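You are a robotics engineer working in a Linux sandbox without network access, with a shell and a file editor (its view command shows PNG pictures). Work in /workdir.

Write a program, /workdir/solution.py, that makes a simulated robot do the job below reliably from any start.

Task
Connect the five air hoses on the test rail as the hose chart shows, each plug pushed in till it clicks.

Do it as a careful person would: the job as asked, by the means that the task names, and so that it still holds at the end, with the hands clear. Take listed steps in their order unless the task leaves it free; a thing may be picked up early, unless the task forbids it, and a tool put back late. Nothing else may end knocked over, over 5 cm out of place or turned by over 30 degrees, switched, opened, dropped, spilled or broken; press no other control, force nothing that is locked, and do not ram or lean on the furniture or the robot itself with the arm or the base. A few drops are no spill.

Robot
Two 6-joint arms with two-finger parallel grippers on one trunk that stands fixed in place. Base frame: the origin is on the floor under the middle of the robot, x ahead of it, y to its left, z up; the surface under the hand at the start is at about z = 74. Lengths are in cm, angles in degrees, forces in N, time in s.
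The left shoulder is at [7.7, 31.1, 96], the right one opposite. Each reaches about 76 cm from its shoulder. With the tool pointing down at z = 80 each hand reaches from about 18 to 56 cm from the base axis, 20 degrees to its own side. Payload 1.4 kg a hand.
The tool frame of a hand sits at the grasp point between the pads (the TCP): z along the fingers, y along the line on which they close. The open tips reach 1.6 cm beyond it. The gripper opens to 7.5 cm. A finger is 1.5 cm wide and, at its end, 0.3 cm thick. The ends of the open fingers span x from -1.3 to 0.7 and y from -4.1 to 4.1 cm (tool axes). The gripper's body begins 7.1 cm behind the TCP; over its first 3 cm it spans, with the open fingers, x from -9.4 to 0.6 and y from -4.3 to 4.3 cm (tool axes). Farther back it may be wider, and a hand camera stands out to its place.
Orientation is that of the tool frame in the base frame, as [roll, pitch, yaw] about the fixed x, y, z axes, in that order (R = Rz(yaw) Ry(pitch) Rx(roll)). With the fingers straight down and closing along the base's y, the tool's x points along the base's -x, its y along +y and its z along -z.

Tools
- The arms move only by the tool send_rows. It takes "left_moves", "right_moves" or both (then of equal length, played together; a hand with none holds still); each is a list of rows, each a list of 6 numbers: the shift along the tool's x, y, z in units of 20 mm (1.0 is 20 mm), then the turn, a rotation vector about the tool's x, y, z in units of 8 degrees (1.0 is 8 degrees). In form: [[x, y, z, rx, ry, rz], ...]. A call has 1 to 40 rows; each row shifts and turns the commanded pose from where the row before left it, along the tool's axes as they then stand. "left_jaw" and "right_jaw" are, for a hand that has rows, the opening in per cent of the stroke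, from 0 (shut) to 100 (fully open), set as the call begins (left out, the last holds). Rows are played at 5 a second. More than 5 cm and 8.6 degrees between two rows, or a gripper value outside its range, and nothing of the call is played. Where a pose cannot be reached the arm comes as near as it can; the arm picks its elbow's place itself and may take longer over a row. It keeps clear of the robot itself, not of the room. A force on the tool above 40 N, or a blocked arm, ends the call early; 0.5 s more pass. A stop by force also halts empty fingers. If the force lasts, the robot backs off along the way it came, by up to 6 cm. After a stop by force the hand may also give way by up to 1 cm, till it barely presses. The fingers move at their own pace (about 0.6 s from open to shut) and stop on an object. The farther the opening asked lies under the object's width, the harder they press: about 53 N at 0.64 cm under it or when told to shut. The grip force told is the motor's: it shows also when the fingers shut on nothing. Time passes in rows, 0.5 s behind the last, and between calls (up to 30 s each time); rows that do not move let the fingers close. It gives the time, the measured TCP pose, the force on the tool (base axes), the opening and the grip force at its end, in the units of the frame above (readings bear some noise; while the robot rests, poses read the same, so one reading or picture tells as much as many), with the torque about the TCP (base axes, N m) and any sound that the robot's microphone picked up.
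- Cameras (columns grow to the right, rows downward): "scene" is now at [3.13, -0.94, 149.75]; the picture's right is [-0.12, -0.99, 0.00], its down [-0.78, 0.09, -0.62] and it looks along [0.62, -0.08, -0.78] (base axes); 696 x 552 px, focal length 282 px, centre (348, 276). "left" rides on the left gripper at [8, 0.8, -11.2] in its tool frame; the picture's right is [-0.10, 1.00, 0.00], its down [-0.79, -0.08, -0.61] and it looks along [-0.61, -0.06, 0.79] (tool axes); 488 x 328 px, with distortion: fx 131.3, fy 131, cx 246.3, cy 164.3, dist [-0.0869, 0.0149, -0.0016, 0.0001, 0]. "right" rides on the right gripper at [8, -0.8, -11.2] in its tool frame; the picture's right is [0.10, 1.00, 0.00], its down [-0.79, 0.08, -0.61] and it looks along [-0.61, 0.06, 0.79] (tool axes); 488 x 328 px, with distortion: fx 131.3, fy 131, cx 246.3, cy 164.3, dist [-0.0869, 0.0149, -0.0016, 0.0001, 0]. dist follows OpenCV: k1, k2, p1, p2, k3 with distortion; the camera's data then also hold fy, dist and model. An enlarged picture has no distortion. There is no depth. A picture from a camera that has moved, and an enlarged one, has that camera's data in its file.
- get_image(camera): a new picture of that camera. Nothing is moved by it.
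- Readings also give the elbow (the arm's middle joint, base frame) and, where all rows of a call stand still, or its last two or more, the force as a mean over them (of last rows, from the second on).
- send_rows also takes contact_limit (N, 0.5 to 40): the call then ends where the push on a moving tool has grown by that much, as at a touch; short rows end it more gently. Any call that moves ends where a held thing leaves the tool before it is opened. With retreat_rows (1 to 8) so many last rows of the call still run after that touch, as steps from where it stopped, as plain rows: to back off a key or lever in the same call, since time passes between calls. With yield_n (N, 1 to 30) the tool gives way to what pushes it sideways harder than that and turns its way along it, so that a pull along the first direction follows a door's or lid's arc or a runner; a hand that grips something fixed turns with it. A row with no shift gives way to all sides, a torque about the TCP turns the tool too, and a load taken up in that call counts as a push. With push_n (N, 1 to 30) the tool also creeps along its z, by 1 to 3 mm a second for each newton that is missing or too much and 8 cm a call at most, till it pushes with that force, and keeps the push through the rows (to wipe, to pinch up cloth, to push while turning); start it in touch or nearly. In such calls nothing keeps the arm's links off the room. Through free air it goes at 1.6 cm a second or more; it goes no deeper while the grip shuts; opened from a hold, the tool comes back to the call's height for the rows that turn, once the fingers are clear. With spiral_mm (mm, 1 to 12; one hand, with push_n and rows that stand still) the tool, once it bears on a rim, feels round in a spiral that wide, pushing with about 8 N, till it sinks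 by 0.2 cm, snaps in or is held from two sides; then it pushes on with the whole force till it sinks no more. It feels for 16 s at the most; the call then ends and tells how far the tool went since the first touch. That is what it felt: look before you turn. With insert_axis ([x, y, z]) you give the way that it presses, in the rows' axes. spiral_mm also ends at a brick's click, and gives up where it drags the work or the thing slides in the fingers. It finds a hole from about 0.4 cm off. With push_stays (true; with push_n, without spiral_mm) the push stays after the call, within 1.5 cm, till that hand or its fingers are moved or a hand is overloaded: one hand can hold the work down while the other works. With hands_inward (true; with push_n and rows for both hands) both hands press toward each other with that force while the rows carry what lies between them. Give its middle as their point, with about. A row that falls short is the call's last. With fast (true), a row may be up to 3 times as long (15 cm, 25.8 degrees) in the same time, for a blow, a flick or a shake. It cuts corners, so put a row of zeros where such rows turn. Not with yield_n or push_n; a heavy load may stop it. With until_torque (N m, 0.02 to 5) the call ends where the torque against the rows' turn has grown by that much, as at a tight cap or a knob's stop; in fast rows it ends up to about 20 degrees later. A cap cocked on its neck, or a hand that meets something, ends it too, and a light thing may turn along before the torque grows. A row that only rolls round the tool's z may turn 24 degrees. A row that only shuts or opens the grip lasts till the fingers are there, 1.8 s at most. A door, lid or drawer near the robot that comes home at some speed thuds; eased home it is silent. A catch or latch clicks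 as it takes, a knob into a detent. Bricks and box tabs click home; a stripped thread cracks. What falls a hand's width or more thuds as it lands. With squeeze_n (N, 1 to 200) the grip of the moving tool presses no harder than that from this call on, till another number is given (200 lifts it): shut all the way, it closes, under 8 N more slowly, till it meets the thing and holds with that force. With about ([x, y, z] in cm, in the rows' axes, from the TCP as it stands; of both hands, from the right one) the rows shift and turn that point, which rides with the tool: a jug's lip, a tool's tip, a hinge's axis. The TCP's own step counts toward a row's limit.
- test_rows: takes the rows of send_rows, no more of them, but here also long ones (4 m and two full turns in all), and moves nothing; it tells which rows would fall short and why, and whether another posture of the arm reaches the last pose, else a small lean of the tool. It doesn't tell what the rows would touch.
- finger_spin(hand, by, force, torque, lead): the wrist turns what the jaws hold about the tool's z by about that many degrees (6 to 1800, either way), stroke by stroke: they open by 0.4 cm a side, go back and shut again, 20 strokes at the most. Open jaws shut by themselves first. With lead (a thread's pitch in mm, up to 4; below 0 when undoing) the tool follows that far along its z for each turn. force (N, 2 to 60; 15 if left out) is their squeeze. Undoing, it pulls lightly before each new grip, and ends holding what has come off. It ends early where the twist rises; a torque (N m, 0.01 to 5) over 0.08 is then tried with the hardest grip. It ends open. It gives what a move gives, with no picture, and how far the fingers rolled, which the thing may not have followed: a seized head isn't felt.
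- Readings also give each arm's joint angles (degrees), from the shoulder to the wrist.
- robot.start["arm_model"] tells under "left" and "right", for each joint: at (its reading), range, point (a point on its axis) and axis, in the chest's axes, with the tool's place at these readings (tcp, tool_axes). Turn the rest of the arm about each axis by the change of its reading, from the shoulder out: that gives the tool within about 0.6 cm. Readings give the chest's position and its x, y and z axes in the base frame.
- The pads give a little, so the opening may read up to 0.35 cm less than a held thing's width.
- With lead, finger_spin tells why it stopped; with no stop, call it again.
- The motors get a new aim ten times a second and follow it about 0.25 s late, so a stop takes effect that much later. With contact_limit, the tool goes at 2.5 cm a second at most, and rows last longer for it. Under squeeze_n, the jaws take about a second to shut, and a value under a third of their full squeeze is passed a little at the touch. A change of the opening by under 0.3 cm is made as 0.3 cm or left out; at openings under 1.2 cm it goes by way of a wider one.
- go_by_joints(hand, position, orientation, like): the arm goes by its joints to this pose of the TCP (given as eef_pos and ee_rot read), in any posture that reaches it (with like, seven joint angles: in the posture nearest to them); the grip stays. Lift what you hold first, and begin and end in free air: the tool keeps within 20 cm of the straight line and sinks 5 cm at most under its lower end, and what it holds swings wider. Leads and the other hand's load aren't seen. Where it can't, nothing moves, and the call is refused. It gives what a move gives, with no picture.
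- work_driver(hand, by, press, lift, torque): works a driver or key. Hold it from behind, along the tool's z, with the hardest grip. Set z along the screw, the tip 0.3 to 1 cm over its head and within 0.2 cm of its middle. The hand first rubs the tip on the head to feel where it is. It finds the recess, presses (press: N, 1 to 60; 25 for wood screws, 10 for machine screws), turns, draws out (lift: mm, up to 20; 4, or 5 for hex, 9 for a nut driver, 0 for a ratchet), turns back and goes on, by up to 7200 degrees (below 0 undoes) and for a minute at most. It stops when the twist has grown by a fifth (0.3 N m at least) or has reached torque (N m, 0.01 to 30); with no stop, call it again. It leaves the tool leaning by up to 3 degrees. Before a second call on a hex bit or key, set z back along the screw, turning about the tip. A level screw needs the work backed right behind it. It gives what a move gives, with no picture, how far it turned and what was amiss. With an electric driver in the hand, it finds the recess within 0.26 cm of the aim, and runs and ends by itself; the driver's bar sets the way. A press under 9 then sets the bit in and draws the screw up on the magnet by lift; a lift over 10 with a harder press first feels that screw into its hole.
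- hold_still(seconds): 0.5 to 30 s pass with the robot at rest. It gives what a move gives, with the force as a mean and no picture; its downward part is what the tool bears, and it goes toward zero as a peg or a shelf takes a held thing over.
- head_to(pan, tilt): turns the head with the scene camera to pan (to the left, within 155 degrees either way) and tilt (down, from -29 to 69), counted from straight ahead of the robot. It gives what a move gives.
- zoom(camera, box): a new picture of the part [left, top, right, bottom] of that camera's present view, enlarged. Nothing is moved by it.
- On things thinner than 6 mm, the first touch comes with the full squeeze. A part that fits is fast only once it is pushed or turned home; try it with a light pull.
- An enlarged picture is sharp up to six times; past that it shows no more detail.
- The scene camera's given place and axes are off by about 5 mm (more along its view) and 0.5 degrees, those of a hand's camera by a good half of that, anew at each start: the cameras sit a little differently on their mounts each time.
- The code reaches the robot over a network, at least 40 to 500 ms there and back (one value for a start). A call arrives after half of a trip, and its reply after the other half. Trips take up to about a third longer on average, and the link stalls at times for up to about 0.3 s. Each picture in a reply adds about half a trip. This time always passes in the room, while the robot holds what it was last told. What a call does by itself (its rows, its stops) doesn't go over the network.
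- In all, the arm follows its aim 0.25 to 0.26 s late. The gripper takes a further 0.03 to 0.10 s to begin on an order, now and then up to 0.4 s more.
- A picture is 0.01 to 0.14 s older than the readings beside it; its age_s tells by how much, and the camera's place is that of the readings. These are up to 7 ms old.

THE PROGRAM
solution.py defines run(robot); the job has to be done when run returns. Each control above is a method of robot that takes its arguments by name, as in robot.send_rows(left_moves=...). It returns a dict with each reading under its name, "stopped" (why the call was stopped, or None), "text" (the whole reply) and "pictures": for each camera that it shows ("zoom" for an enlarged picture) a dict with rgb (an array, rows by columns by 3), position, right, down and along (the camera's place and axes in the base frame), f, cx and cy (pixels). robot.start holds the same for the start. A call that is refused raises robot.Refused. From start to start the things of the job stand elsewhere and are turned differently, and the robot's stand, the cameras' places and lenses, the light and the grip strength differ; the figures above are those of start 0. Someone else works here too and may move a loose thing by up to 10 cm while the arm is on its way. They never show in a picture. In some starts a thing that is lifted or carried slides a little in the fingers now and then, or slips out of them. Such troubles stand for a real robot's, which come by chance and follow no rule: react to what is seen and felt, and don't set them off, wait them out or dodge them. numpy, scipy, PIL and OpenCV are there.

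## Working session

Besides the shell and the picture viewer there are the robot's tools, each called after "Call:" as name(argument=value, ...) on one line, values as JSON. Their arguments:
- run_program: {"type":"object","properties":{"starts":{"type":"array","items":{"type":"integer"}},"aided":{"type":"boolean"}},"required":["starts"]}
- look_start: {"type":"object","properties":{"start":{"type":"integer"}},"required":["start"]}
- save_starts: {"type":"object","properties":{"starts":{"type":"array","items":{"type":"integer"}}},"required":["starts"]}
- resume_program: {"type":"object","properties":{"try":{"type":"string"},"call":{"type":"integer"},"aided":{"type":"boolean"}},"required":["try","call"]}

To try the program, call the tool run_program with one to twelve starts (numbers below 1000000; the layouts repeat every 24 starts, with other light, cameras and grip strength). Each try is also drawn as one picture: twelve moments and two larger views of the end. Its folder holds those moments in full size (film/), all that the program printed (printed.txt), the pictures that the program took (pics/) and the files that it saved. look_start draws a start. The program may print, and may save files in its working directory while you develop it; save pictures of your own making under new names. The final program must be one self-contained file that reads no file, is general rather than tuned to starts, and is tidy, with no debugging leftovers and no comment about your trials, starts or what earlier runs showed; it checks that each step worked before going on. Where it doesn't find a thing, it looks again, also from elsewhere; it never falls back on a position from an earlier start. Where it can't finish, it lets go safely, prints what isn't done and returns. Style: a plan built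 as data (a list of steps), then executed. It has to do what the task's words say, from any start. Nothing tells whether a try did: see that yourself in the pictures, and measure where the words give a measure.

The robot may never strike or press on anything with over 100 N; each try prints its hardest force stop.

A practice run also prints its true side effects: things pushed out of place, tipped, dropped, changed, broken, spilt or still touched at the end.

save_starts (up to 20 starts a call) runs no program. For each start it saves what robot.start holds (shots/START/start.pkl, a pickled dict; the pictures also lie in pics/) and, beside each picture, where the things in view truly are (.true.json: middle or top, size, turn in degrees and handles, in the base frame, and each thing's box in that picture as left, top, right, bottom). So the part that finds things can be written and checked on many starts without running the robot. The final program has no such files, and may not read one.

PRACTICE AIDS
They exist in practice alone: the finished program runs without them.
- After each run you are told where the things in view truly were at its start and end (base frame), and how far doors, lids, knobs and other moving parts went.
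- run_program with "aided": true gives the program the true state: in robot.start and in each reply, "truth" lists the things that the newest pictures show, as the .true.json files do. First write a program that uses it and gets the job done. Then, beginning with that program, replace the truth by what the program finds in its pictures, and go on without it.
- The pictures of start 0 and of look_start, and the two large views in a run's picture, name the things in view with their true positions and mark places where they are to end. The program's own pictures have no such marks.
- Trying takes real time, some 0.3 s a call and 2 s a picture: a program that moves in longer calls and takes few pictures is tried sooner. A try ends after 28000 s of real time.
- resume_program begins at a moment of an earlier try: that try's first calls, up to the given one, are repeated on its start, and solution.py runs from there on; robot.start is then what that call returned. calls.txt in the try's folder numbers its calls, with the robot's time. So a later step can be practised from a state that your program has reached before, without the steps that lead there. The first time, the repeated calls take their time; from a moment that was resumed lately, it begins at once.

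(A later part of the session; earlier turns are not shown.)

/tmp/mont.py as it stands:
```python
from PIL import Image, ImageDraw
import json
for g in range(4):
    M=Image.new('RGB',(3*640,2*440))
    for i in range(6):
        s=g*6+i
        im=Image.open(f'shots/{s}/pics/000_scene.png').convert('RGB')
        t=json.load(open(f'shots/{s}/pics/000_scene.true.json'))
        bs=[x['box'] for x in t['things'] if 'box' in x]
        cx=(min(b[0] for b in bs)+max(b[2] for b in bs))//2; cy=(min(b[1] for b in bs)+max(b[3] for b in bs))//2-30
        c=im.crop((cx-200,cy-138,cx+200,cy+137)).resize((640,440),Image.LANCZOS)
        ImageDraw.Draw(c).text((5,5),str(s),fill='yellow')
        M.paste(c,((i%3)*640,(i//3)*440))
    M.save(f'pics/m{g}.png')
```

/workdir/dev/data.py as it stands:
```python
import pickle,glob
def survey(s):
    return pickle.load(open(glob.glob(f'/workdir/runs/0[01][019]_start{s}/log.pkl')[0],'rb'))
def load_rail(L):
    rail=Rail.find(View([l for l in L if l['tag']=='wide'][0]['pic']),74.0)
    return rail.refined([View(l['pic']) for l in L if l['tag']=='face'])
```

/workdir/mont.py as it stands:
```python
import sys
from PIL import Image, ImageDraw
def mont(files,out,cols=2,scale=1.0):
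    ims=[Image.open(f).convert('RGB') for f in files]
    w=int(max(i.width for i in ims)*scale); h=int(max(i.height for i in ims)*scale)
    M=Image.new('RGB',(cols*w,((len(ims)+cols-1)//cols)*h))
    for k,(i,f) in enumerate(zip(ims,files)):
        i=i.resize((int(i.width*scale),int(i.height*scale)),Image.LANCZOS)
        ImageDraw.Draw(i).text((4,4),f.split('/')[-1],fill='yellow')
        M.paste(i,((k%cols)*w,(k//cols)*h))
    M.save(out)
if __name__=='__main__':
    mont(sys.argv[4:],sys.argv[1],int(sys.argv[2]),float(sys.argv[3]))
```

```bash
cd /workdir; cat dev/job.py dev/dbg.py dev/exp20.py
```

```text
SAFE_HEIGHT = 20.0
CHART = {"blue": ("AIR", "P"), "red": ("UP", "A"), "white": ("OUT", "D"), "green": ("IN", "C"), "yellow": ("DOWN", "B")}
LANDINGS = {"blue": 31.0, "red": 11.0, "white": 23.5, "green": 19.0, "yellow": 15.0}


class Job:
    def __init__(self, robot):
        self.link = Link(robot)
        self.hands = [Hand(self.link, name) for name in ("left", "right")]
        self.table_z = 74.0
        self.rail = self.scene = None
        self.filled = {}

    def raise_to(self, hand, height, **options):
        pose = hand.true_pose()
        rise = self.table_z + height - pose[2, 3]
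        if rise > 1.0:
            hand.move(shifted(pose, rise * UP), **options)

    def park(self, hand):
        if np.linalg.norm(difference(parked(hand), hand.true_pose())[:3]) > 4.0:
            self.raise_to(hand, SAFE_HEIGHT, pace=4.0)
            hand.travel(hand.joints_for(parked(hand), NEUTRAL)[0], pace=4.5)

    def scene_view(self, points, least=58.0):
        pixels = self.scene.project(points).reshape(-1, 2)
        middle, half = (pixels.max(0) + pixels.min(0)) / 2, np.maximum((pixels.max(0) - pixels.min(0)) / 2, [least, 0.79 * least])
        return self.link.zoom("scene", np.r_[np.maximum(middle - half, 0), np.minimum(middle + half, self.scene.size)])

    def survey(self):
        self.link.call("head_to", pan=0, tilt=55)
        for hand in self.hands:
            self.park(hand)
        self.scene = self.link.picture("scene")
        rail = Rail.find(self.scene_view([[44, 36, 78], [44, -36, 78], [64, 0, 78]]), self.table_z)
        self.rail = rail.refined([self.scene_view(rail.point(u)) for u in (6.0, 21.3, 36.6)])
        self.table_z = self.rail.table_z

    def layout(self):
        for hand in self.hands:
            self.park(hand)
        return Layout([self.scene_view([[21, -3 * side, self.table_z], [21, 52 * side, self.table_z], [85, -3 * side, self.table_z]])
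                       for side in (1, -1)], self.rail, self.filled)

    def calibrate(self, hand):
        u = 21.3 - 12.0 * hand.side
        pose = frame(tool_axes(self.rail.heading, GRIP_TILT - 10), self.rail.point(u, 7.0, 7.0))
        hand.travel(hand.joints_for(shifted(pose, 9.0 * UP), NEUTRAL)[0], pace=4.5, jaw=100)
        hand.move(pose, pace=3.0)
        hand.calibrated = hand.see_rail(self.rail, self.rail.point(u), 2.0)

    def plug_in(self, colour, port):
        first = colour not in self.filled.values()
        home = grip_pose(Plug(self.rail.point(PORTS[port], 1.0), self.rail.pose[:3, 0]))
        able = [hand for hand in self.hands if hand.reaches(home) is not None and hand.strain(home[:3, 3], self.rail.heading) < 2.0]
        side = np.sign(LANDINGS[colour] - PORTS[port])
        for _ in range(5):
            planner = Planner(self.layout(), self.hands, colour)
            wanted = [plug for plug in planner.plugs if not first or planner.side_of(plug) == side]
            grasps = planner.plug_grasps(wanted, able)
            if grasps:
                hand = grasps[0].hand
                self.take(grasps[0], colour)
                self.carry(grasps[0], PORTS[port], LANDINGS[colour] if first else None)
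                self.insert(hand, colour, PORTS[port])
                self.filled[port] = colour
                self.let_go(hand)
                return
            pair = planner.transfer(wanted, able) if first else None
            if pair is None:
                raise Trouble("no way to take the hose")
            self.take(pair[0], colour)
            self.lift(pair[0])
            self.lay_down(pair[1])

    def take(self, grasp, colour):
        hand, plug = grasp.hand, grasp.plug
        hand.travel(grasp.ascent[-1], pace=4.5, jaw=100.0 * grasp.opening / STROKE)
        hand.play_joints(grasp.ascent[-2:0:-1], pace=3.0)
        if plug is None:
            hand.settle(shifted(grasp.pose, 2.5 * UP), 0.8)
            hand.move(shifted(grasp.pose, -1.5 * UP), pace=0.8)
            hand.open_to(0.0)
            if not HOSE_WIDTH[0] < hand.read("opening") < HOSE_WIDTH[1]:
                raise Trouble("the fingers did not close on the hose")
            return
        plug, seen = hand.see_plug(colour, plug, 2.2, [1.5, 1.5, 1.0, 10.0, 4.0])
        if seen < 0.5:
            raise Trouble("the plug is not where it was")
        hand.settle(shifted(grip_pose(plug), 1.8 * UP), 0.8)
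        plug, seen = hand.see_plug(colour, plug, 0.8, [0.7, 0.7, 0.5, 4.0, 3.0])
        plug = Plug(plug.middle - BODY_MIDDLE * level(plug.heading), level(plug.heading))
        hand.move(shifted(grip_pose(plug), -0.8 * UP), pace=0.7)
        hand.open_to(0.0)
        hand.held = plug.carried(inverse(hand.true_pose()))
        if not PLUG_WIDTH[0] < hand.read("opening") < PLUG_WIDTH[1]:
            raise Trouble("the fingers did not close on the plug")
        hand.move(shifted(grip_pose(plug), 5.0 * UP), pace=1.5)
        self.measure_held(hand, colour, 0.9, [0.6, 0.15, 0.5, 1.5, 2.5])

    def lift(self, grasp):
        grasp.hand.play_joints(grasp.ascent[2:], pace=2.0)

    def lay_down(self, placing):
        hand = placing.hand
        hand.travel(placing.ascent[-1], pace=2.5, rest=2)
        hand.play_joints(placing.ascent[-2::-1], pace=1.5)
        hand.open_to(placing.opening)
        hand.held = None
        hand.play_joints(placing.ascent[1:], pace=3.0)

    def measure_held(self, hand, colour, reach, doubts):
        tool = hand.true_pose()
        plug, seen = hand.see_plug(colour, hand.held.carried(tool), reach, doubts)
        hand.held = plug.carried(inverse(tool))
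        return seen

    def at_port(self, hand, u, out, v=0.0):
        return hand.pose_with_tip(frame(self.rail.pose[:3, :3], self.rail.point(u, out, v)))

    def tip_place(self, hand, colour, u):
        self.measure_held(hand, colour, 0.3, [0.2, 0.1, 0.15, 0.7, 1.5])
        hand.see_rail(self.rail, self.rail.point(u, 0.0, 0.5), 3.0)
        return self.rail.coordinates(apply(hand.true_pose(), hand.held.tip)) - [u, 0.0, 0.0]

    def carry(self, grasp, u, landing):
        hand = grasp.hand
        if landing is None:
            hand.move(shifted(hand.true_pose(), 3.0 * UP), self.at_port(hand, u, 3.0, 4.0), pace=2.0)
            return
        self.lift(grasp)
        over = landing - 5.0 * np.sign(landing - u)
        hand.travel(hand.joints_for(self.at_port(hand, over, 3.0, CARRY_HEIGHT - PORT_HEIGHT), NEUTRAL)[0], pace=2.5, rest=2)
        for v in (18, 14, 10, 6):
            hand.move(self.at_port(hand, over, 3.0, v), pace=1.5)
            self.link.zoom("scene", [200, 150, 500, 400]); print("  landing", v, [tshow(t) for t in tplugs(self.colour)])
        hand.move(self.at_port(hand, u, 2.5, 3.0), pace=1.5)

    def insert(self, hand, colour, u):
        inward = self.rail.pose[:3, 0]
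        for v in (0.0, -0.2, 0.2):
            hand.settle(self.at_port(hand, u, 1.5, 2.0), 0.9)
            self.measure_held(hand, colour, 0.6, [0.4, 0.15, 0.4, 1.5, 3.0])
            hand.see_rail(self.rail, self.rail.point(u, 0.0, 0.5), 3.0)
            for _ in range(4):
                hand.settle(self.at_port(hand, u, 0.65, v), 0.7)
                place = self.tip_place(hand, colour, u)
                if np.hypot(place[0], place[2] - v) < 0.14:
                    break
            hand.settle(self.at_port(hand, u, -0.2, v), 0.0)
            hand.rock_in(self.at_port(hand, u, -0.3, v), inward, 5.0, 2.0)
            place = self.tip_place(hand, colour, u)
            for force in (18.0, 22.0):
                if place[1] > -0.3:
                    break
                hand.rock_in(self.at_port(hand, u, -0.8, v), inward, force, 6.0)
                snapped = "snap" in self.link.reply["text"]
                place = self.tip_place(hand, colour, u)
                if snapped:
                    return
            hand.move(self.at_port(hand, u, 2.0))
        raise Trouble("the plug does not go in")

    def let_go(self, hand):
        hand.play_joints([hand.joints], pace=1.5)
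        hand.open_to(2.7)
        hand.held = None
        hand.move(shifted(hand.true_pose(), 4.0 * UP - 1.5 * self.rail.pose[:3, 0]), pace=1.5)


import pickle, time
np.set_printoptions(precision=2, suppress=True, linewidth=170)
LOG = []
TRUTH = [None]
TAG = ['']
_call = Link.call
NCALL = [0]
def extra(r):
    return [l[:110] for l in r['text'].split('\n') if l.strip() and not l.startswith(('time_s','left_','right_','chest','head','left joints','right joints'))]
def call(self, name, **a):
    r = _call(self, name, **a); NCALL[0] += 1
    if name == 'send_rows' and extra(r): print('   !', extra(r))
    return r
Link.call = call
_pic = Link.picture
def pic(self, camera):
    NCALL[0] += 1
    return _pic(self, camera)
Link.picture = pic
def _zoom(self, camera, box):
    z = self.robot.zoom(camera=camera, box=[int(round(edge)) for edge in box]); NCALL[0] += 1
    TRUTH[0] = z.get('truth')
    p = dict(z['pictures']['zoom']); ok, jpg = cv2.imencode('.png', p['rgb']); p['rgb'] = jpg
    LOG.append(dict(tag=TAG[0], call=NCALL[0], cam=camera, pic=p, truth=z.get('truth'), r={k: v for k, v in self.reply.items() if k not in ('pictures', 'truth')}))
    return View(z['pictures']['zoom'])
Link.zoom = _zoom
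def tplugs(col):
    return [t for t in TRUTH[0] or [] if t['name'] == col + ' plug']
def tshow(t): return f"{t['centre']} {wrap(t['yaw']+90):.0f} {t['tilt']}"
def tnear(col, p):
    T = tplugs(col)
    return tshow(min(T, key=lambda t: np.linalg.norm(t['centre'] - p.at(2.15)))) if T else ''
def pshow(p): return f"{p.at(2.15)} {p.heading:.0f} {90 + np.degrees(np.arcsin(p.axis[2])):.0f}"
def savelog(): pickle.dump(LOG, open('log.pkl', 'wb'))
_see = Hand.see_plug
def see(self, colour, guess, reach, doubts):
    TAG[0] = f"{'held' if self.held else 'lying'} {colour}"
    tool = self.true_pose()
    p, q = _see(self, colour, guess, reach, doubts)
    LOG[-1].update(tool=tool, reading=self.reading, guess=(guess.rear, guess.axis), fit=(p.rear, p.axis), reach=reach, doubts=doubts, seen=q)
    d = apply(inverse(guess.pose), p.middle)
    if not self.held or reach > 0.5 or np.abs(d).max() > 0.1 or q < 0.6:
        print(f" [{len(LOG)-1}] {TAG[0]} q{q:.2f} d{d} {pshow(p)} | {tnear(colour, p)}", f"s{-p.carried(inverse(tool)).rear @ p.carried(inverse(tool)).axis:.2f}" if self.held else '')
    TAG[0] = ''
    return p, q
Hand.see_plug = see
_rail = Hand.see_rail
def seer(self, rail, point, m):
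    TAG[0] = 'rail'; before = self.true_pose(); ok = _rail(self, rail, point, m); TAG[0] = ''
    e = difference(self.true_pose(), before)
    LOG[-1].update(tool=before, reading=self.reading, after=self.true_pose())
    if not ok or np.abs(e[:3]).max() > 0.3: print(f" [{len(LOG)-1}] rail", ok, e[:3], np.degrees(e[3:]))
    return ok
Hand.see_rail = seer
_tip = Job.tip_place
def tip(self, hand, colour, u):
    p = _tip(self, hand, colour, u); w = hand.held.carried(hand.true_pose())
    print(f" c{NCALL[0]} tip {p} hd {w.heading - self.rail.heading:.1f} p {np.degrees(np.arcsin(w.axis[2])):.1f} | {tnear(colour, w)}")
    return p
Job.tip_place = tip
_take = Job.take
def take(self, g, colour):
    self.colour = colour
    print(f"c{NCALL[0]} TAKE {colour} {g.hand.name} {'plug' if g.plug else 'hose'} at {g.pose[:3,3]} hd {heading_of(g.pose[:3,1])-90:.0f} tilt {np.degrees(np.arccos(-g.pose[2,2])):.0f} open {g.opening:.1f} |", [tshow(t) for t in tplugs(colour)])
    _take(self, g, colour)
    if not g.plug: print('   opening', g.hand.read('opening'), 'z', g.hand.true_pose()[2,3] - g.pose[2,3], g.hand.read('contact_force'))
Job.take = take
_lay = Job.lay_down
def lay(self, g):
    print(f"c{NCALL[0]} LAY at {g.pose[:3,3]} hd {heading_of(g.pose[:3,1])-90:.0f} cost {g.cost:.1f}")
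    _lay(self, g)
Job.lay_down = lay
_layout = Job.layout
def layout(self):
    TAG[0] = 'table'; r = _layout(self); TAG[0] = ''; LOG[-1].update(filled=dict(self.filled), rail=self.rail.pose)
    return r
Job.layout = layout


def run(robot):
    job=Job(robot)
    try:
        job.survey()
        for h in job.hands: job.calibrate(h); job.park(h)
        for colour,ports in CHART.items():
            for port in ports: job.plug_in(colour,port)
    except Trouble as t: print('TROUBLE',t)
    finally:
        job.layout(); savelog()
```

```bash
cd /workdir; cat dev/layout.py dev/plan.py; cat dev/show.py
```

```text
MAP_RES = 8.0
MAP_CORNER = np.array([20.0, -64.0])
MAP_SIZE = np.array([72.0, 128.0])
CHART_HEIGHT = 32.0
RAIL_BOXES = [((-3.9, 46.9), (-6.6, 0.3), -3.6), ((-2.4, 45.1), (-6.4, 0.0), 4.4), ((-0.8, 44.9), (-5.6, -0.7), 8.4),
              ((0.8, 3.4), (-4.4, -1.8), 10.7), ((33.4, 36.0), (-4.4, -1.8), 10.7), ((40.2, 45.0), (-5.0, -1.4), 10.7)]


def disc(diameter):
    size = int(diameter) | 1
    return cv2.getStructuringElement(cv2.MORPH_ELLIPSE, (size, size))


def distances(mask):
    """How far (cm) each cell of the map is from the nearest marked one."""
    return cv2.distanceTransform((~mask).astype(np.uint8), cv2.DIST_L2, 5) / MAP_RES


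def likeness(rgb, colour):
    """How much each pixel of a white-balanced picture has this colour, from 0 to 1."""
    hue = (rgb + 0.02) / (rgb.sum(-1, keepdims=True) + 0.06) - 1 / 3
    wanted = np.array(HUES[colour], np.float32) - 1 / 3
    along = hue @ wanted / (wanted @ wanted)
    across = np.linalg.norm(hue - along[..., None] * wanted, axis=-1) / np.linalg.norm(wanted)
    return (np.clip(along, 0, 1) * np.exp(-(across / (0.1 + 0.2 * np.abs(along))) ** 2)).astype(np.float32)


class Layout:
    """The table as seen from above: where each colour lies, and how high the things are that must not be hit."""

    def __init__(self, views, rail, filled):
        self.views, self.rail, self.eye = views, rail, views[0].pose[:3, 3]
        self.z = rail.table_z + BODY_RADIUS
        cols, rows = np.meshgrid(*(np.arange(int(size * MAP_RES)) for size in MAP_SIZE))
        self.places = self.place(np.stack([cols, rows], -1))
        total, cover = 0.0, 0.0
        for view in views:
            pixels = view.project(self.places)
            inside = view.inside(pixels)[..., None]
            total, cover = total + inside * sample(view.rgb, pixels), cover + inside
        rgb = total / np.maximum(cover, 1)
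        near = (cover[..., 0] > 0) & (np.abs(self.places[..., 0] - 38) < 8) & (np.abs(self.places[..., 1]) < 45)
        self.balance = np.median(rgb[near], axis=0)
        self.rgb = cv2.GaussianBlur((rgb / self.balance).astype(np.float32), (0, 0), 0.7)
        hidden = self.behind(RAIL_BOXES[:3] + RAIL_BOXES[5:])
        chart = self.find_chart(hidden)
        self.shares = {colour: likeness(self.rgb, colour) * ~chart for colour in HUES if colour != "white"}
        self.shares["blue"] *= ~self.behind([((-2.4, 45.1), (0.0, 0.1), 2.0)])
        ground = cv2.medianBlur(np.clip(100 * self.rgb.min(-1), 0, 255).astype(np.uint8), int(6 * MAP_RES) | 1) / 100.0
        self.to_edge = distances((ground < 0.42) & ~hidden)
        self.shares["white"] = self.whiteness(ground) * ~(hidden | chart) * (self.to_edge > 1.5)
        heights = np.where(chart, CHART_HEIGHT, 0.0)
        u, out, _ = np.moveaxis(rail.coordinates(self.places), -1, 0)
        plugged = [((PORTS[port] - 0.9, PORTS[port] + 0.9), (0.0, 3.3), 0.9) for port in filled]
        for (first, last), (back, front), top in RAIL_BOXES + plugged:
            box = (u > first) & (u < last) & (out > back) & (out < front)
            heights[box] = np.maximum(heights[box], PORT_HEIGHT + top)
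        self.plugged = [self.seen_at(rail.point(PORTS[port], 3.1 - BODY_MIDDLE), self.z) for port in filled]
        self.levels = np.unique(heights)[1:]
        self.gaps = [distances(heights >= top) for top in self.levels]

    def place(self, cells):
        xy = MAP_CORNER + np.asarray(cells) / MAP_RES
        return np.concatenate([xy, np.full(xy.shape[:-1] + (1,), self.z)], -1)

    @staticmethod
    def cell(points):
        return (np.asarray(points)[..., :2] - MAP_CORNER) * MAP_RES

    def seen_at(self, points, z):
        """Where the camera's rays through these points pass this height."""
        rays = points - self.eye
        return self.eye + rays * (z - self.eye[2]) / rays[..., 2:]

    def behind(self, boxes):
        """The cells that these parts of the rail hide from the camera."""
        mask = np.zeros(self.places.shape[:2], np.uint8)
        for along, depth, top in boxes:
            corners = self.rail.point(*np.meshgrid(along, depth, (-PORT_HEIGHT, top))).reshape(-1, 3)
            corners = self.cell(self.seen_at(corners, self.z))
            cv2.fillConvexPoly(mask, cv2.convexHull(np.round(corners).astype(np.int32)), 1)
        return cv2.dilate(mask, disc(0.6 * MAP_RES)) > 0

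    def find_chart(self, hidden):
        """The cells covered by the chart, the one large bright sheet behind the rail."""
        beyond = self.rail.coordinates(self.places)[..., 1] < -6.0
        bright = ((self.rgb.min(-1) > 1.0) & (self.rgb.mean(-1) > 1.15) & beyond & ~hidden).astype(np.uint8)
        solid = cv2.morphologyEx(bright, cv2.MORPH_OPEN, disc(1.1 * MAP_RES))
        solid = cv2.morphologyEx(solid, cv2.MORPH_CLOSE, disc(1.5 * MAP_RES))
        _, labels, stats, _ = cv2.connectedComponentsWithStats(solid)
        mask = np.zeros_like(solid)
        if len(stats) > 1:
            largest = labels == 1 + np.argmax(stats[1:, cv2.CC_STAT_AREA])
            cv2.fillConvexPoly(mask, cv2.convexHull(cv2.findNonZero(largest.astype(np.uint8))), 1)
        return cv2.dilate(mask, disc(1.2 * MAP_RES)) > 0

    def whiteness(self, ground):
        light = self.rgb.min(-1)
        grey = np.exp(-((self.rgb.max(-1) - light) / (0.3 * light + 0.01)) ** 2)
        return (np.clip((light / np.maximum(ground, 0.55) - 1.12) / 0.3, 0, 1) * grey).astype(np.float32)

    def read(self, image, points):
        cells = self.cell(points)
        return sample(image, cells.reshape(-1, *cells.shape[-2:])).reshape(cells.shape[:-1])

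    def clearance(self, centres, radii):
        """The least gap between these balls and the rail or the chart."""
        above = centres[..., 2] - self.rail.table_z
        gaps = [np.hypot(self.read(gap, centres), np.maximum(above - top, 0)) for gap, top in zip(self.gaps, self.levels)]
        return (np.min(gaps, 0) - radii).min(-1)

    def to_others(self, colour):
        """How far each cell is from the hoses of other colours."""
        others = np.max([share for name, share in self.shares.items() if name not in (colour, "brass")], 0)
        return distances(cv2.morphologyEx((others > 0.5).astype(np.uint8), cv2.MORPH_OPEN, disc(3)) > 0)

    def plugs(self, colour):
        """The plugs of this colour that lie on the table, the plainest first."""
        share = self.shares[colour]
        bulk = cv2.filter2D(share, -1, disc(1.4 * MAP_RES) / disc(1.4 * MAP_RES).sum())
        rows, cols = np.nonzero((bulk > 0.62) & (self.places[..., 0] < 84))
        if len(rows) == 0:
            return []
        best = np.argsort(-bulk[rows, cols])[:3000:2]
        middles, headings = np.column_stack([cols, rows])[best], np.radians(np.arange(0, 360, 7.5))
        ahead = np.column_stack([np.cos(headings), np.sin(headings)])

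        def mean(image, alongs, sides):
            return np.mean([sample(image, middles[:, None] + MAP_RES * (along * ahead + side * ahead[:, ::-1] * [-1, 1]))
                            for along in alongs for side in sides], 0)

        brass = cv2.dilate(self.shares["brass"], disc(3))
        body = mean(share, (-0.5, 0.0, 0.5), (-0.55, 0.55)) - 0.5 * mean(share, (-0.5, 0.5), (-1.5, 1.5))
        hose = mean(cv2.dilate(share, disc(3)), (-2.2, -2.8, -3.4), (0.0,)) - mean(share, (-2.2, -2.8), (-1.0, 1.0))
        pin = mean(brass, (1.7, 2.2, 2.6), (0.0,)) - 0.5 * mean(brass, (2.6,), (-1.1, 1.1)) - mean(share, (2.2, 3.6), (0.0,))
        scores, found = body + 0.5 * hose + 0.6 * pin, []
        for place in self.plugged:
            scores[np.linalg.norm(middles - self.cell(place), axis=1) < 1.4 * MAP_RES] = 0.0
        while len(found) < 2 and scores.max() > 1.3:
            spot, way = np.unravel_index(np.argmax(scores), scores.shape)
            axis = np.r_[ahead[way], 0.0]
            found.append(Plug(self.place(middles[spot]) - BODY_MIDDLE * axis, axis))
            scores[np.linalg.norm(middles - middles[spot], axis=1) < 1.6 * MAP_RES] = 0.0
        return found

    def hose(self, colour):
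        """Places along the bare hose, a centimetre apart, each with the hose's heading there."""
        share = self.shares[colour]
        smooth = cv2.GaussianBlur(share, (0, 0), 0.4 * MAP_RES)
        xx, xy, yy = (cv2.Sobel(smooth, -1, dx, dy) * (0.4 * MAP_RES) ** 2 / 4 for dx, dy in ((2, 0), (1, 1), (0, 2)))
        spread = np.hypot(xx - yy, 2 * xy)
        ridge = spread - np.abs(xx + yy + spread)
        bulky = cv2.dilate((smooth > 0.75).astype(np.uint8), disc(2.4 * MAP_RES)) > 0
        _, labels, stats, _ = cv2.connectedComponentsWithStats((smooth > 0.2).astype(np.uint8))
        long = np.hypot(*stats[:, 2:4].T)[labels] > 5.0 * MAP_RES
        rows, cols = np.nonzero((ridge > 0.17) & (share > 0.5) & long & ~bulky & (self.places[..., 0] < 84))
        order = np.argsort(-ridge[rows, cols])
        taken, spots = np.zeros(share.shape, np.uint8), []
        for row, col in zip(rows[order], cols[order]):
            if not taken[row, col]:
                cv2.circle(taken, (int(col), int(row)), int(MAP_RES), 1, -1)
                place = self.seen_at(self.places[row, col], self.rail.table_z + HOSE_RADIUS)
                spots.append((place, 0.5 * np.degrees(np.arctan2(2 * xy[row, col], xx[row, col] - yy[row, col]))))
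        return spots


PARKED = np.array([26.0, 46.0, 102.0])
CARRY_HEIGHT = 27.0
FINGER_OPENING = 3.6
SKEWS, TILTS = (0.0, -22.0, 22.0, -45.0, 45.0), (0.0, 15.0, 30.0, 40.0, 45.0)


def parked(hand):
    return frame(tool_axes(0.0, 0.0), PARKED * [1, hand.side, 1])


def grip_pose(plug):
    """The pose of the tool that holds a plug for pushing it in."""
    axes = axes_along(plug.axis)
    return frame(axes @ tool_axes(0.0, GRIP_TILT), plug.at(GRIP_ALONG) + GRIP_ABOVE * axes[:, 2])


def pinch_pose(place, heading, tilt):
    """The pose of the tool whose fingertips stand on the table to both sides of the hose."""
    axes = tool_axes(heading, tilt)
    return frame(axes, place - HOSE_RADIUS * UP - axes @ FINGERTIP)


class Grasp:
    """A way for a hand to hold a hose: the tool's pose, the joint angles on the way up from it, and the plug, if any."""

    def __init__(self, hand, pose, ascent, cost, opening=FINGER_OPENING, plug=None):
        self.hand, self.pose, self.ascent, self.cost, self.opening, self.plug = hand, pose, ascent, cost, opening, plug


class Planner:
    """Chooses how to take one hose and where to lay it down, from one look at the table."""

    def __init__(self, layout, hands, colour):
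        self.layout, self.hands = layout, hands
        self.plugs, self.spots = layout.plugs(colour), layout.hose(colour)
        self.others = layout.to_others(colour)
        self.points = np.array([place for place, _ in self.spots] + [plug.at(s) for plug in self.plugs for s in (0.5, 2.2, 4.0)])

    def ascent(self, hand, pose, margin):
        """Joint angles from a pose up to the carrying height that keep this far (cm) from the rail and the chart."""
        inward = level(heading_of(hand.pivots[0] - pose[:3, 3]))
        for lean in (0.0, 0.3, 0.6, -0.3):
            path = [NEUTRAL]
            for rise in (0.0, 4.0, 8.0, 13.0, 19.0, CARRY_HEIGHT):
                joints = hand.reaches(shifted(pose, rise * UP + lean * max(rise - 4.0, 0.0) * inward), path[-1])
                if joints is None or self.layout.clearance(*hand.balls(joints)) < margin:
                    break
                path.append(joints)
            else:
                way = hand.route(path[-1], hand.joints_for(parked(hand), NEUTRAL)[0])
                if all(self.layout.clearance(*hand.balls(joints)) > margin for joints in way):
                    return path[1:]
            if len(path) < 3:
                break
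        return None

    def finger_room(self, pose, opening):
        """How far the open fingers at this pose are from the other hoses."""
        marks = [[x, y, FINGERTIP[2] + min(x, 0.0)] for x in (-1.2, 0.5) for y in np.linspace(-0.55, 0.55, 7) * opening]
        return float(self.layout.read(self.others, apply(pose, marks)).min())

    def side_of(self, plug):
        """1 where the rest of the hose lies to the right of the plug, else -1."""
        return -np.sign(apply(inverse(plug.pose), self.points)[:, 1].mean())

    def plug_grasps(self, plugs, hands):
        """The grasps of these plugs by these hands, the easiest first."""
        grasps = []
        for hand in hands:
            for plug in plugs:
                pose = grip_pose(plug)
                ascent = self.ascent(hand, pose, 0.4) if self.finger_room(pose, FINGER_OPENING) > 0.3 else None
                if ascent:
                    grasps.append(Grasp(hand, pose, ascent, 0.5 * hand.strain(plug.middle, plug.heading), plug=plug))
        return sorted(grasps, key=lambda grasp: grasp.cost)

    def hose_grasps(self):
        """The easiest grasps of the bare hose, one for each hand and heading."""
        options, grasps = [], {}
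        for hand, (place, along), skew, back, tilt in product(self.hands, self.spots, SKEWS, (0.0, 180.0), TILTS):
            heading, opening = wrap(along + skew + back), FINGER_OPENING + abs(skew) / 28.0
            strain = hand.strain(place, heading, tilt)
            if strain < 3.5:
                pose = pinch_pose(place, heading, tilt)
                room = self.finger_room(pose, opening)
                gap = float(self.layout.clearance(apply(pose, HAND_BALLS[:, :3]), HAND_BALLS[:, 3]))
                if room > 0.3 and gap > 1.0:
                    cost = 1.0 + 0.5 * strain + 1.0 / room + 4.0 / gap + (skew / 35.0) ** 2 + (tilt > 42.0) * 0.3
                    options.append((cost, gap, hand, pose, opening, (hand.name, round(heading / 25.0))))
        for cost, gap, hand, pose, opening, kind in sorted(options, key=lambda option: option[0])[:400]:
            ascent = None if kind in grasps else self.ascent(hand, pose, min(0.7 * gap, 2.5))
            if ascent:
                grasps[kind] = Grasp(hand, pose, ascent, cost, opening)
        return list(grasps.values())[:8]

    def placing(self, grasp, plug, hands):
        """Where to lay the grasped hose down, so that one of these hands can take this plug of it."""
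        layout, held = self.layout, grasp.pose[:3, 3]
        heading, tilt = heading_of(grasp.pose[:3, 1]) - 90.0, np.degrees(np.arccos(-grasp.pose[2, 2]))
        xs, ys = np.meshgrid(np.arange(27.0, 56.0, 1.5), np.arange(-48.0, 49.0, 1.5))
        goals, options = np.column_stack([xs.ravel(), ys.ravel(), np.full(xs.size, held[2])]), []
        for swing in np.arange(-180.0, 180.0, 12.0):
            spin = turn(np.radians(swing) * UP)
            points = goals[:, None] + (self.points - held) @ spin.T
            places, pointing = goals + spin @ (plug.middle - held), plug.heading + swing
            room = np.minimum(layout.read(layout.gaps[0], points), layout.read(layout.to_edge, points)).min(1)
            apart = layout.read(self.others, points).min(1)
            strain = grasp.hand.strain(goals, heading + swing, tilt)
            cost = (0.5 * strain + 1.5 * np.min([hand.strain(places, pointing) for hand in hands], 0)
                    + (np.maximum(6.0 - room, 0) / 2.5) ** 2 + (np.maximum(4.5 - apart, 0) / 2.0) ** 2
                    + 99.0 * ((room < 2.0) | (strain > 2.6)))
            options += [(cost[i], frame(spin @ grasp.pose[:3, :3], goals[i])) for i in np.argsort(cost)[:10] if cost[i] < 99.0]
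        for cost, pose in sorted(options, key=lambda option: option[0])[:80]:
            ascent = self.ascent(grasp.hand, pose, 1.0)
            if ascent:
                return Grasp(grasp.hand, pose, ascent, cost, grasp.opening)
        return None

    def transfer(self, plugs, hands):
        """The best pair of a grasp and a placing that brings one of these plugs to one of these hands."""
        pairs = []
        for grasp in self.plug_grasps(self.plugs, self.hands) + self.hose_grasps():
            stand_in = Plug(grasp.pose[:3, 3], level(heading_of(grasp.pose[:3, 1]) - 90.0))
            placing = self.placing(grasp, (plugs + self.plugs + [stand_in])[0], hands)
            if placing:
                pairs.append((grasp, placing))
        return min(pairs, key=lambda pair: pair[0].cost + pair[1].cost, default=None)
exec(open('/workdir/dev/geo.py').read()+open('/workdir/dev/rail.py').read()+open('/workdir/dev/plug.py').read()+open('/workdir/dev/layout.py').read()+open('/workdir/dev/arm.py').read()+open('/workdir/dev/hand.py').read()+open('/workdir/dev/plan.py').read()+open('/workdir/dev/data.py').read())
import time,sys
np.set_printoptions(precision=2,suppress=True,linewidth=160)
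def load(run):
    L=pickle.load(open(glob.glob(f'/workdir/runs/{run}*/log.pkl')[0],'rb'))
    for l in L:
        if np.ndim(l['pic']['rgb'])<3: l['pic']['rgb']=cv2.imdecode(l['pic']['rgb'],1)
    return L
def tool_of(l):
    r,h=l['r'],l['cam']; return frame(Rotation.from_euler('xyz',r[h+'_ee_rot'],degrees=True).as_matrix(),r[h+'_eef_pos'])
def draw(view,plug,k=2,half=60,dots=True):
    c=view.project(plug.at(1.35)); x0,y0=(c-half).astype(int)
    M=np.array([[k,0,-k*x0+(k-1)/2],[0,k,-k*y0+(k-1)/2]],float)
    im=cv2.warpAffine(np.clip(255*(view.rgb/255)**0.7,0,255).astype(np.uint8),M,(int(2*half*k),int(2*half*k)),flags=cv2.INTER_CUBIC)
    if dots:
        for p in plug.outline(view,2.0)[1]: cv2.circle(im,tuple(np.round(M@[*p,1]).astype(int)),1,(255,0,255),-1)
        cv2.circle(im,tuple(np.round(M@[*view.project(plug.tip),1]).astype(int)),3,(0,255,0),1)
    return im
def grid(ims,cols,out='/workdir/pics/a.png'):
    H=max(i.shape[0] for i in ims); W=max(i.shape[1] for i in ims); n=-(-len(ims)//cols)
    o=np.zeros((n*H,cols*W,3),np.uint8)
    for k,i in enumerate(ims): o[k//cols*H:k//cols*H+i.shape[0],k%cols*W:k%cols*W+i.shape[1]]=np.clip(i,0,255)
    cv2.imwrite(out,o[...,::-1])
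COLS=['red','yellow','green','blue','white']
def drawmap(lay,k=0.5):
    im=np.clip(lay.rgb*110,0,255).astype(np.uint8).copy()
    im[(lay.gaps[-1]==0)|(lay.to_edge==0)]//=2
    for c in COLS:
        for p in lay.plugs(c): cv2.arrowedLine(im,*[tuple(np.round(lay.cell(q)).astype(int)) for q in (p.rear,p.at(7))],(255,0,255),2)
        for q,h in lay.hose(c): cv2.line(im,*[tuple(np.round(lay.cell(q+s*level(h+90))).astype(int)) for s in (-1,1)],(0,0,0),1)
    im=im.transpose(1,0,2)[::-1,::-1]
    return cv2.resize(im,None,fx=k,fy=k,interpolation=cv2.INTER_AREA)

def fake_hands(s):
    st=pickle.load(open(f'/workdir/shots/{s}/start.pkl','rb'))
    class R:
        start=st
        def get_image(camera): return st
    link=Link(R); return [Hand(link,n) for n in ('left','right')]
```

```bash
cd /workdir; cat runs/029_start3/printed.txt | cut -c1-220; ls runs/029_start3; ls runs/029_start3/pics | wc -l
```

```text
 [4] rail True [ 0.28 -1.13  0.24] [-1.51 -2.01  1.25]
 [5] rail True [ 0.55 -0.84 -0.15] [ 0.37 -1.22  2.2 ]
c20 TAKE blue right plug at [39.45 -6.15 75.36] hd -22 tilt 40 open 3.6 | ['[43.4, 1.2, 74.8] -22 90', '[40.6, -5.8, 74.8] -22 90']
 [8] lying blue q0.92 d[ 0.09  0.27 -0.12] [40.98 -6.48 74.52] -22 92 | [40.6, -5.8, 74.8] -22 90 
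 [9] lying blue q0.82 d[-0.23  0.03  0.19] [40.77 -6.36 74.69] -22 91 | [40.6, -5.8, 74.8] -22 90 
 [10] held blue q0.77 d[ 0.06  0.07 -0.07] [40.59 -6.67 78.93] -22 91 | [40.3, -6.0, 79.1] -22 90 s0.57
  landing 18 ['[35.6, -8.3, 78.0] 81 27', '[43.5, -14.4, 96.3] 0 88']
  landing 14 ['[36.4, -9.1, 76.0] 70 32', '[43.7, -14.3, 93.0] 0 89']
  landing 10 ['[38.8, -7.6, 75.6] 45 49', '[43.7, -14.3, 89.0] 0 89']
  landing 6 ['[40.7, -6.6, 75.1] 28 67', '[43.7, -14.3, 85.0] 0 89']
 [15] held blue q0.85 d[-0.1   0.06  0.05] [ 45.35 -22.05  80.06] 1 90 | [45.1, -21.0, 80.5] 1 89 s0.67
 c46 tip [ 0.08  0.39 -0.02] hd 0.3 p -0.2 | [46.5, -21.4, 78.6] 0 88
 c50 tip [ 0.04 -0.48  0.05] hd -0.5 p 0.7 | [47.4, -21.3, 78.5] 0 89
   ! ['heard: snap']
 c53 tip [ 0.04 -1.16  0.04] hd -0.2 p 0.6 | [48.1, -21.3, 78.5] 0 89
c60 TAKE blue right plug at [ 41.02 -10.62  75.36] hd 38 tilt 40 open 3.6 | ['[42.0, -8.6, 74.8] 41 90', '[48.1, -21.3, 78.5] 0 89']
 [25] lying blue q0.91 d[ 0.52 -0.1  -0.21] [42.61 -9.45 74.44] 42 93 | [42.0, -8.6, 74.8] 41 90 
 [26] lying blue q0.81 d[-0.08  0.05  0.1 ] [42.52 -9.47 74.53] 41 92 | [42.0, -8.6, 74.8] 41 90 
 [27] held blue q0.87 d[ 0.06 -0.07  0.  ] [42.37 -9.69 78.69] 41 91 | [41.9, -8.9, 78.9] 41 89 s0.76
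 [28] held blue q0.85 d[-0.07 -0.07  0.06] [45.53 -6.61 80.06] 0 90 | [45.3, -6.1, 80.2] 1 88 s0.84
 [29] rail True [ 0.07 -0.32 -0.23] [-0.97  0.26 -0.14]
 c76 tip [ 0.13  0.66 -0.04] hd 0.3 p -0.1 | [46.2, -5.7, 78.5] 1 89
 c80 tip [-0.02 -0.59  0.02] hd -0.3 p 0.5 | [47.5, -5.5, 78.5] 0 89
   ! ['heard: snap']
 c83 tip [-0.01 -1.2   0.01] hd -0.2 p 0.1 | [48.1, -5.5, 78.5] 0 89
   ! ['right hand out of reach, approached as far as the arm can: row 17 (row 17: joint 4 at its end (1 is at the sho']
c90 TAKE red right hose at [ 41.06 -33.18  75.44] hd -67 tilt 15 open 3.6 | ['[37.7, -22.7, 74.8] 107 90', '[45.0, -20.4, 74.8] 107 90']
   opening 0.48 z -0.5169048753532621 [0.5, 0.5, 6.3]
c96 LAY at [39.    6.   75.44] hd -259 cost 1.9
c103 TAKE red left plug at [39.75 -2.27 75.36] hd -90 tilt 40 open 3.6 | ['[39.5, -2.8, 74.8] -87 90', '[35.2, -2.9, 74.8] -68 90']
 [40] lying red q0.90 d[ 0.05 -0.12 -0.29] [39.67 -3.78 74.36] -87 92 | [39.5, -2.8, 74.8] -87 90 
 [41] lying red q0.78 d[-0.13  0.11  0.19] [39.78 -3.63 74.52] -86 91 | [39.5, -2.8, 74.8] -87 90 
 [42] held red q0.90 d[ 0.08 -0.19 -0.05] [39.53 -3.43 78.59] -86 90 | [39.3, -2.6, 78.9] -87 89 s0.53
  landing 18 ['[43.3, 14.7, 96.3] -2 88', '[35.1, 9.8, 76.9] -90 27']
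  landing 14 ['[43.5, 14.7, 92.9] -2 89', '[35.4, 9.5, 75.9] -77 33']
  landing 10 ['[43.4, 14.8, 88.9] -2 89', '[37.6, 7.5, 75.6] -54 51']
  landing 6 ['[43.6, 14.9, 85.0] -1 89', '[39.8, 5.9, 75.1] -36 67']
 [47] held red q0.65 d[ 0.02 -0.01  0.01] [45.46 20.58 80.05] 0 90 | [44.9, 21.3, 80.5] -1 89 s0.52
 c129 tip [-0.03  0.93 -0.25] hd -0.0 p -0.8 | [45.7, 21.4, 78.3] 0 89
 c132 tip [0.18 0.52 0.13] hd -0.4 p 0.5 | [46.1, 21.1, 78.7] 0 90
 c135 tip [-0.09  0.81 -0.09] hd 0.1 p -0.4 | [45.8, 21.4, 78.5] 0 89
 c139 tip [ 0.09 -0.36  0.01] hd 0.1 p 0.0 | [47.1, 21.3, 78.5] 0 90
   ! ['heard: snap']
 c142 tip [ 0.08 -1.51 -0.03] hd -0.6 p 0.2 | [48.2, 21.3, 78.5] 0 90
c149 TAKE red left plug at [40.08  8.17 75.36] hd -45 tilt 40 open 3.6 | ['[48.2, 21.3, 78.5] 0 90', '[40.8, 8.0, 74.8] -47 90']
 [61] lying red q0.95 d[ 0.08  0.03 -0.45] [41.15  7.08 74.18] -48 91 | [40.8, 8.0, 74.8] -47 90 
 [62] lying red q0.57 d[-0.15 -0.02  0.2 ] [41.02  7.18 74.32] -48 87 | [40.8, 8.0, 74.8] -47 90 
 [63] held red q0.57 d[-0.04 -0.56 -0.2 ] [40.52  7.21 78.19] -49 88 | [40.3, 7.9, 78.8] -50 87 s0.72
 [64] held red q0.54 d[-0.25 -0.07 -0.02] [45.31 10.27 80.07] 1 95 | [45.2, 11.1, 80.6] 0 89 s1.10
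 [66] held red q0.51 d[-0.02 -0.03 -0.  ] [46.37 10.43 78.3 ] 1 91 | [46.3, 11.5, 78.9] -3 83 s1.13
 c165 tip [-0.11  0.7   0.11] hd 0.5 p 0.8 | [46.3, 11.5, 78.9] -3 83
 [68] held red q0.56 d[ 0.02  0.01 -0.01] [46.43 10.47 78.29] 0 90 | [46.4, 11.5, 78.9] -4 82 s1.12
 c168 tip [-0.09  0.68  0.09] hd 0.2 p 0.4 | [46.4, 11.5, 78.9] -4 82
 [70] held red q0.53 d[-0.1  -0.02 -0.02] [47.24 10.38 78.19] -0 90 | [47.2, 11.3, 78.8] -4 82 s1.23
 c172 tip [ 0.09 -0.12 -0.  ] hd -0.6 p 0.5 | [47.2, 11.3, 78.8] -4 82
 [72] held red q0.58 d[0.1  0.06 0.04] [45.79 10.24 80.28] 1 91 | [45.8, 11.3, 80.8] -4 81 s1.13
 [74] held red q0.53 d[-0.14 -0.1   0.  ] [46.47 10.52 78.1 ] 1 90 | [46.5, 11.4, 78.7] -4 81 s1.28
 c179 tip [-0.09  0.64 -0.07] hd 0.2 p -0.1 | [46.5, 11.5, 78.7] -4 81
 [76] held red q0.56 d[-0.    0.09  0.03] [46.33 10.53 77.98] 0 90 | [46.4, 11.5, 78.5] -4 81 s1.28
 c182 tip [-0.14  0.75 -0.26] hd -0.2 p -0.3 | [46.4, 11.5, 78.5] -4 81
 [78] held red q0.53 d[-0.04 -0.   -0.01] [46.56 10.35 78.13] 0 90 | [46.7, 11.3, 78.7] -4 81 s1.32
 c185 tip [ 0.09  0.56 -0.06] hd -0.0 p 0.1 | [46.7, 11.3, 78.7] -4 81
 [80] held red q0.56 d[-0.02 -0.    0.02] [46.33 10.37 77.86] 0 90 | [46.5, 11.4, 78.4] -4 81 s1.33
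 c188 tip [-0.07  0.75 -0.37] hd -0.2 p -0.1 | [46.5, 11.4, 78.4] -4 81
 [82] held red q0.51 d[0.01 0.   0.01] [46.85 10.46 78.09] -0 88 | [46.9, 11.3, 78.6] -5 80 s1.31
 c192 tip [ 0.09  0.33 -0.22] hd -0.7 p -1.7 | [46.9, 11.3, 78.6] -5 80
 [84] held red q0.53 d[-0.12 -0.02  0.02] [45.33 10.36 80.01] 0 91 | [45.7, 11.5, 80.5] -4 82 s1.45
 [86] held red q0.49 d[-0.03  0.01  0.02] [46.43 10.45 78.52] 0 89 | [46.7, 11.3, 79.0] -4 81 s1.46
 c199 tip [0.05 0.71 0.32] hd -0.1 p -0.5 | [46.7, 11.3, 79.0] -4 81
 [88] held red q0.51 d[-0.04 -0.    0.03] [46.91 10.37 78.37] -0 89 | [47.2, 11.3, 78.8] -5 81 s1.50
 c203 tip [0.04 0.22 0.09] hd -0.5 p -1.1 | [47.2, 11.3, 78.8] -5 81
TROUBLE the plug does not go in
   ! ['stops so far: 1, the hardest at 43 N', 'stopped in row 14 (left hand): the force on the tool passed its limit at 43 N (the readings are from after the']
Traceback (most recent call last):
  File "solution.py", line 1247, in run
    job.layout(); savelog()
    ~~~~~~~~~~^^
  File "solution.py", line 1233, in layout
    TAG[0] = 'table'; r = _layout(self); TAG[0] = ''; LOG[-1].update(filled=dict(self.filled), rail=self.rail.pose)
                          ~~~~~~~^^^^^^
  File "solution.py", line 1029, in layout
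    self.park(hand)
    ~~~~~~~~~^^^^^^
  File "solution.py", line 1011, in park
    hand.travel(hand.joints_for(parked(hand), NEUTRAL)[0], pace=4.5)
    ~~~~~~~~~~~^^^^^^^^^^^^^^^^^^^^^^^^^^^^^^^^^^^^^^^^^^^^^^^^^^^^^
  File "solution.py", line 830, in travel
    self.play_joints(self.route(self.joints, joints), **options)
    ~~~~~~~~~~~~~~~~^^^^^^^^^^^^^^^^^^^^^^^^^^^^^^^^^^^^^^^^^^^^
  File "solution.py", line 746, in play_joints
    self.play([self.chain(joints + self.sag)[0] for joints in path], **options)
    ~~~~~~~~~^^^^^^^^^^^^^^^^^^^^^^^^^^^^^^^^^^^^^^^^^^^^^^^^^^^^^^^^^^^^^^^^^^
  File "solution.py", line 743, in play
    raise Trouble(f"the {self.name} arm stopped: {reply['stopped']}")
<run_path>.Trouble: the left arm stopped: stopped in row 14 (left hand): the force on the tool passed its limit at 43 N (the readings are from after the stop); the commanded pose is now the measured one
calls.txt
film
film.png
pics
printed.txt
solution.py
192
```

```bash
cd /workdir; ls runs/029_start3/pics | grep png | sed -n '55,80p'; sed -n '145,175p' runs/029_start3/calls.txt | cut -c1-150
```

```text
155_zoom.png
157_zoom.png
158_zoom.png
160_zoom.png
161_zoom.png
164_zoom.png
165_zoom.png
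169_zoom.png
170_zoom.png
172_zoom.png
173_zoom.png
180_zoom.png
181_zoom.png
184_zoom.png
186_zoom.png
191_zoom.png
194_zoom.png
195_zoom.png
198_zoom.png
199_zoom.png
201_zoom.png
202_zoom.png
206_zoom.png
207_zoom.png
210_zoom.png
211_zoom.png
145 311.6 s send_rows
146 313.0 s send_rows
147 315.7 s send_rows
148 316.0 s zoom
149 316.3 s zoom
150 320.5 s send_rows
151 323.2 s send_rows
152 323.5 s zoom
153 329.7 s send_rows
154 329.9 s zoom
155 331.6 s send_rows
156 333.3 s send_rows
157 334.9 s send_rows
158 335.1 s zoom
159 338.2 s send_rows
160 344.2 s send_rows
161 344.5 s zoom
162 344.9 s zoom
163 350.9 s send_rows
164 351.1 s zoom
165 351.6 s zoom
166 357.5 s send_rows
167 357.8 s zoom
168 358.2 s zoom
169 364.2 s send_rows
170 371.2 s send_rows
171 371.4 s zoom
172 371.8 s zoom
173 373.1 s send_rows
174 378.8 s send_rows
175 379.0 s zoom
```

```bash
cd /workdir; P=runs/029_start3/pics; ls $P | grep png | sed -n '36,58p' | tr '\n' ' '; python mont.py pics/a.png 3 0.9 $P/{155,157,158,160,161,164}_zoom.png
```

```text
090_zoom.png 093_zoom.png 094_zoom.png 098_zoom.png 099_zoom.png 102_zoom.png 103_zoom.png 111_zoom.png 112_zoom.png 128_zoom.png 129_zoom.png 132_zoom.png 135_zoom.png 139_zoom.png 144_zoom.png 146_zoom.png 148_zoom.png 150_zoom.png 154_zoom.png 155_zoom.png 157_zoom.png 158_zoom.png 160_zoom.png 
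```

View /workdir/pics/a.png

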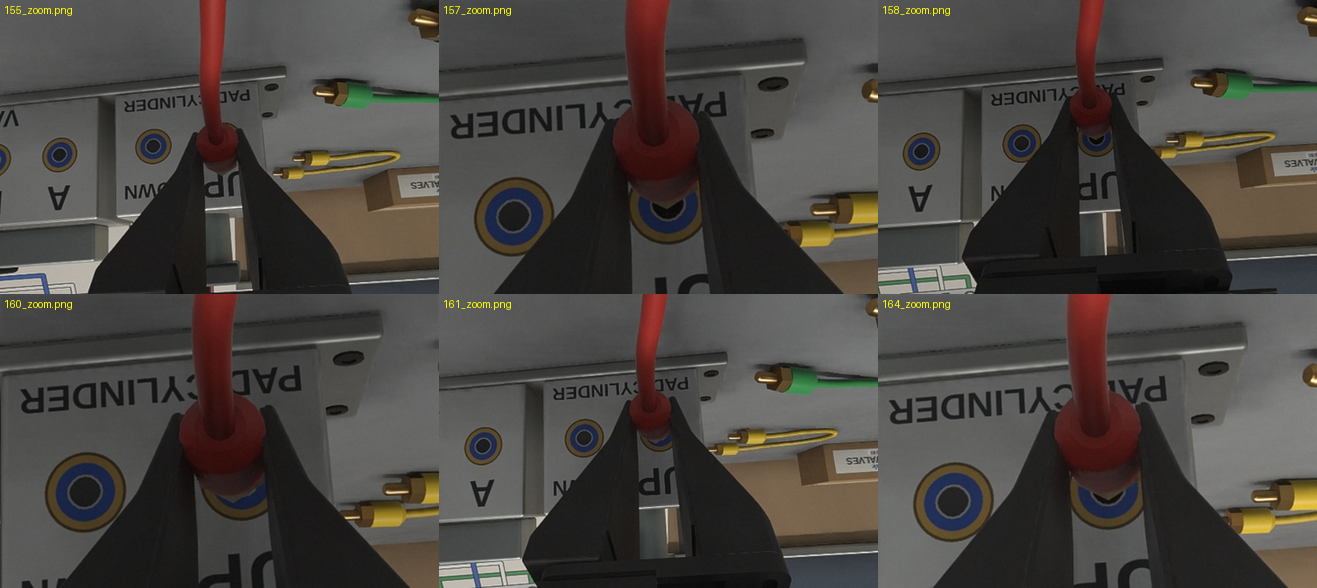

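```bash
cd /workdir; P=runs/029_start3/pics; python mont.py pics/a.png 3 0.9 $P/{184,186,191,194,198,206}_zoom.png
```

```text
(no output)
```

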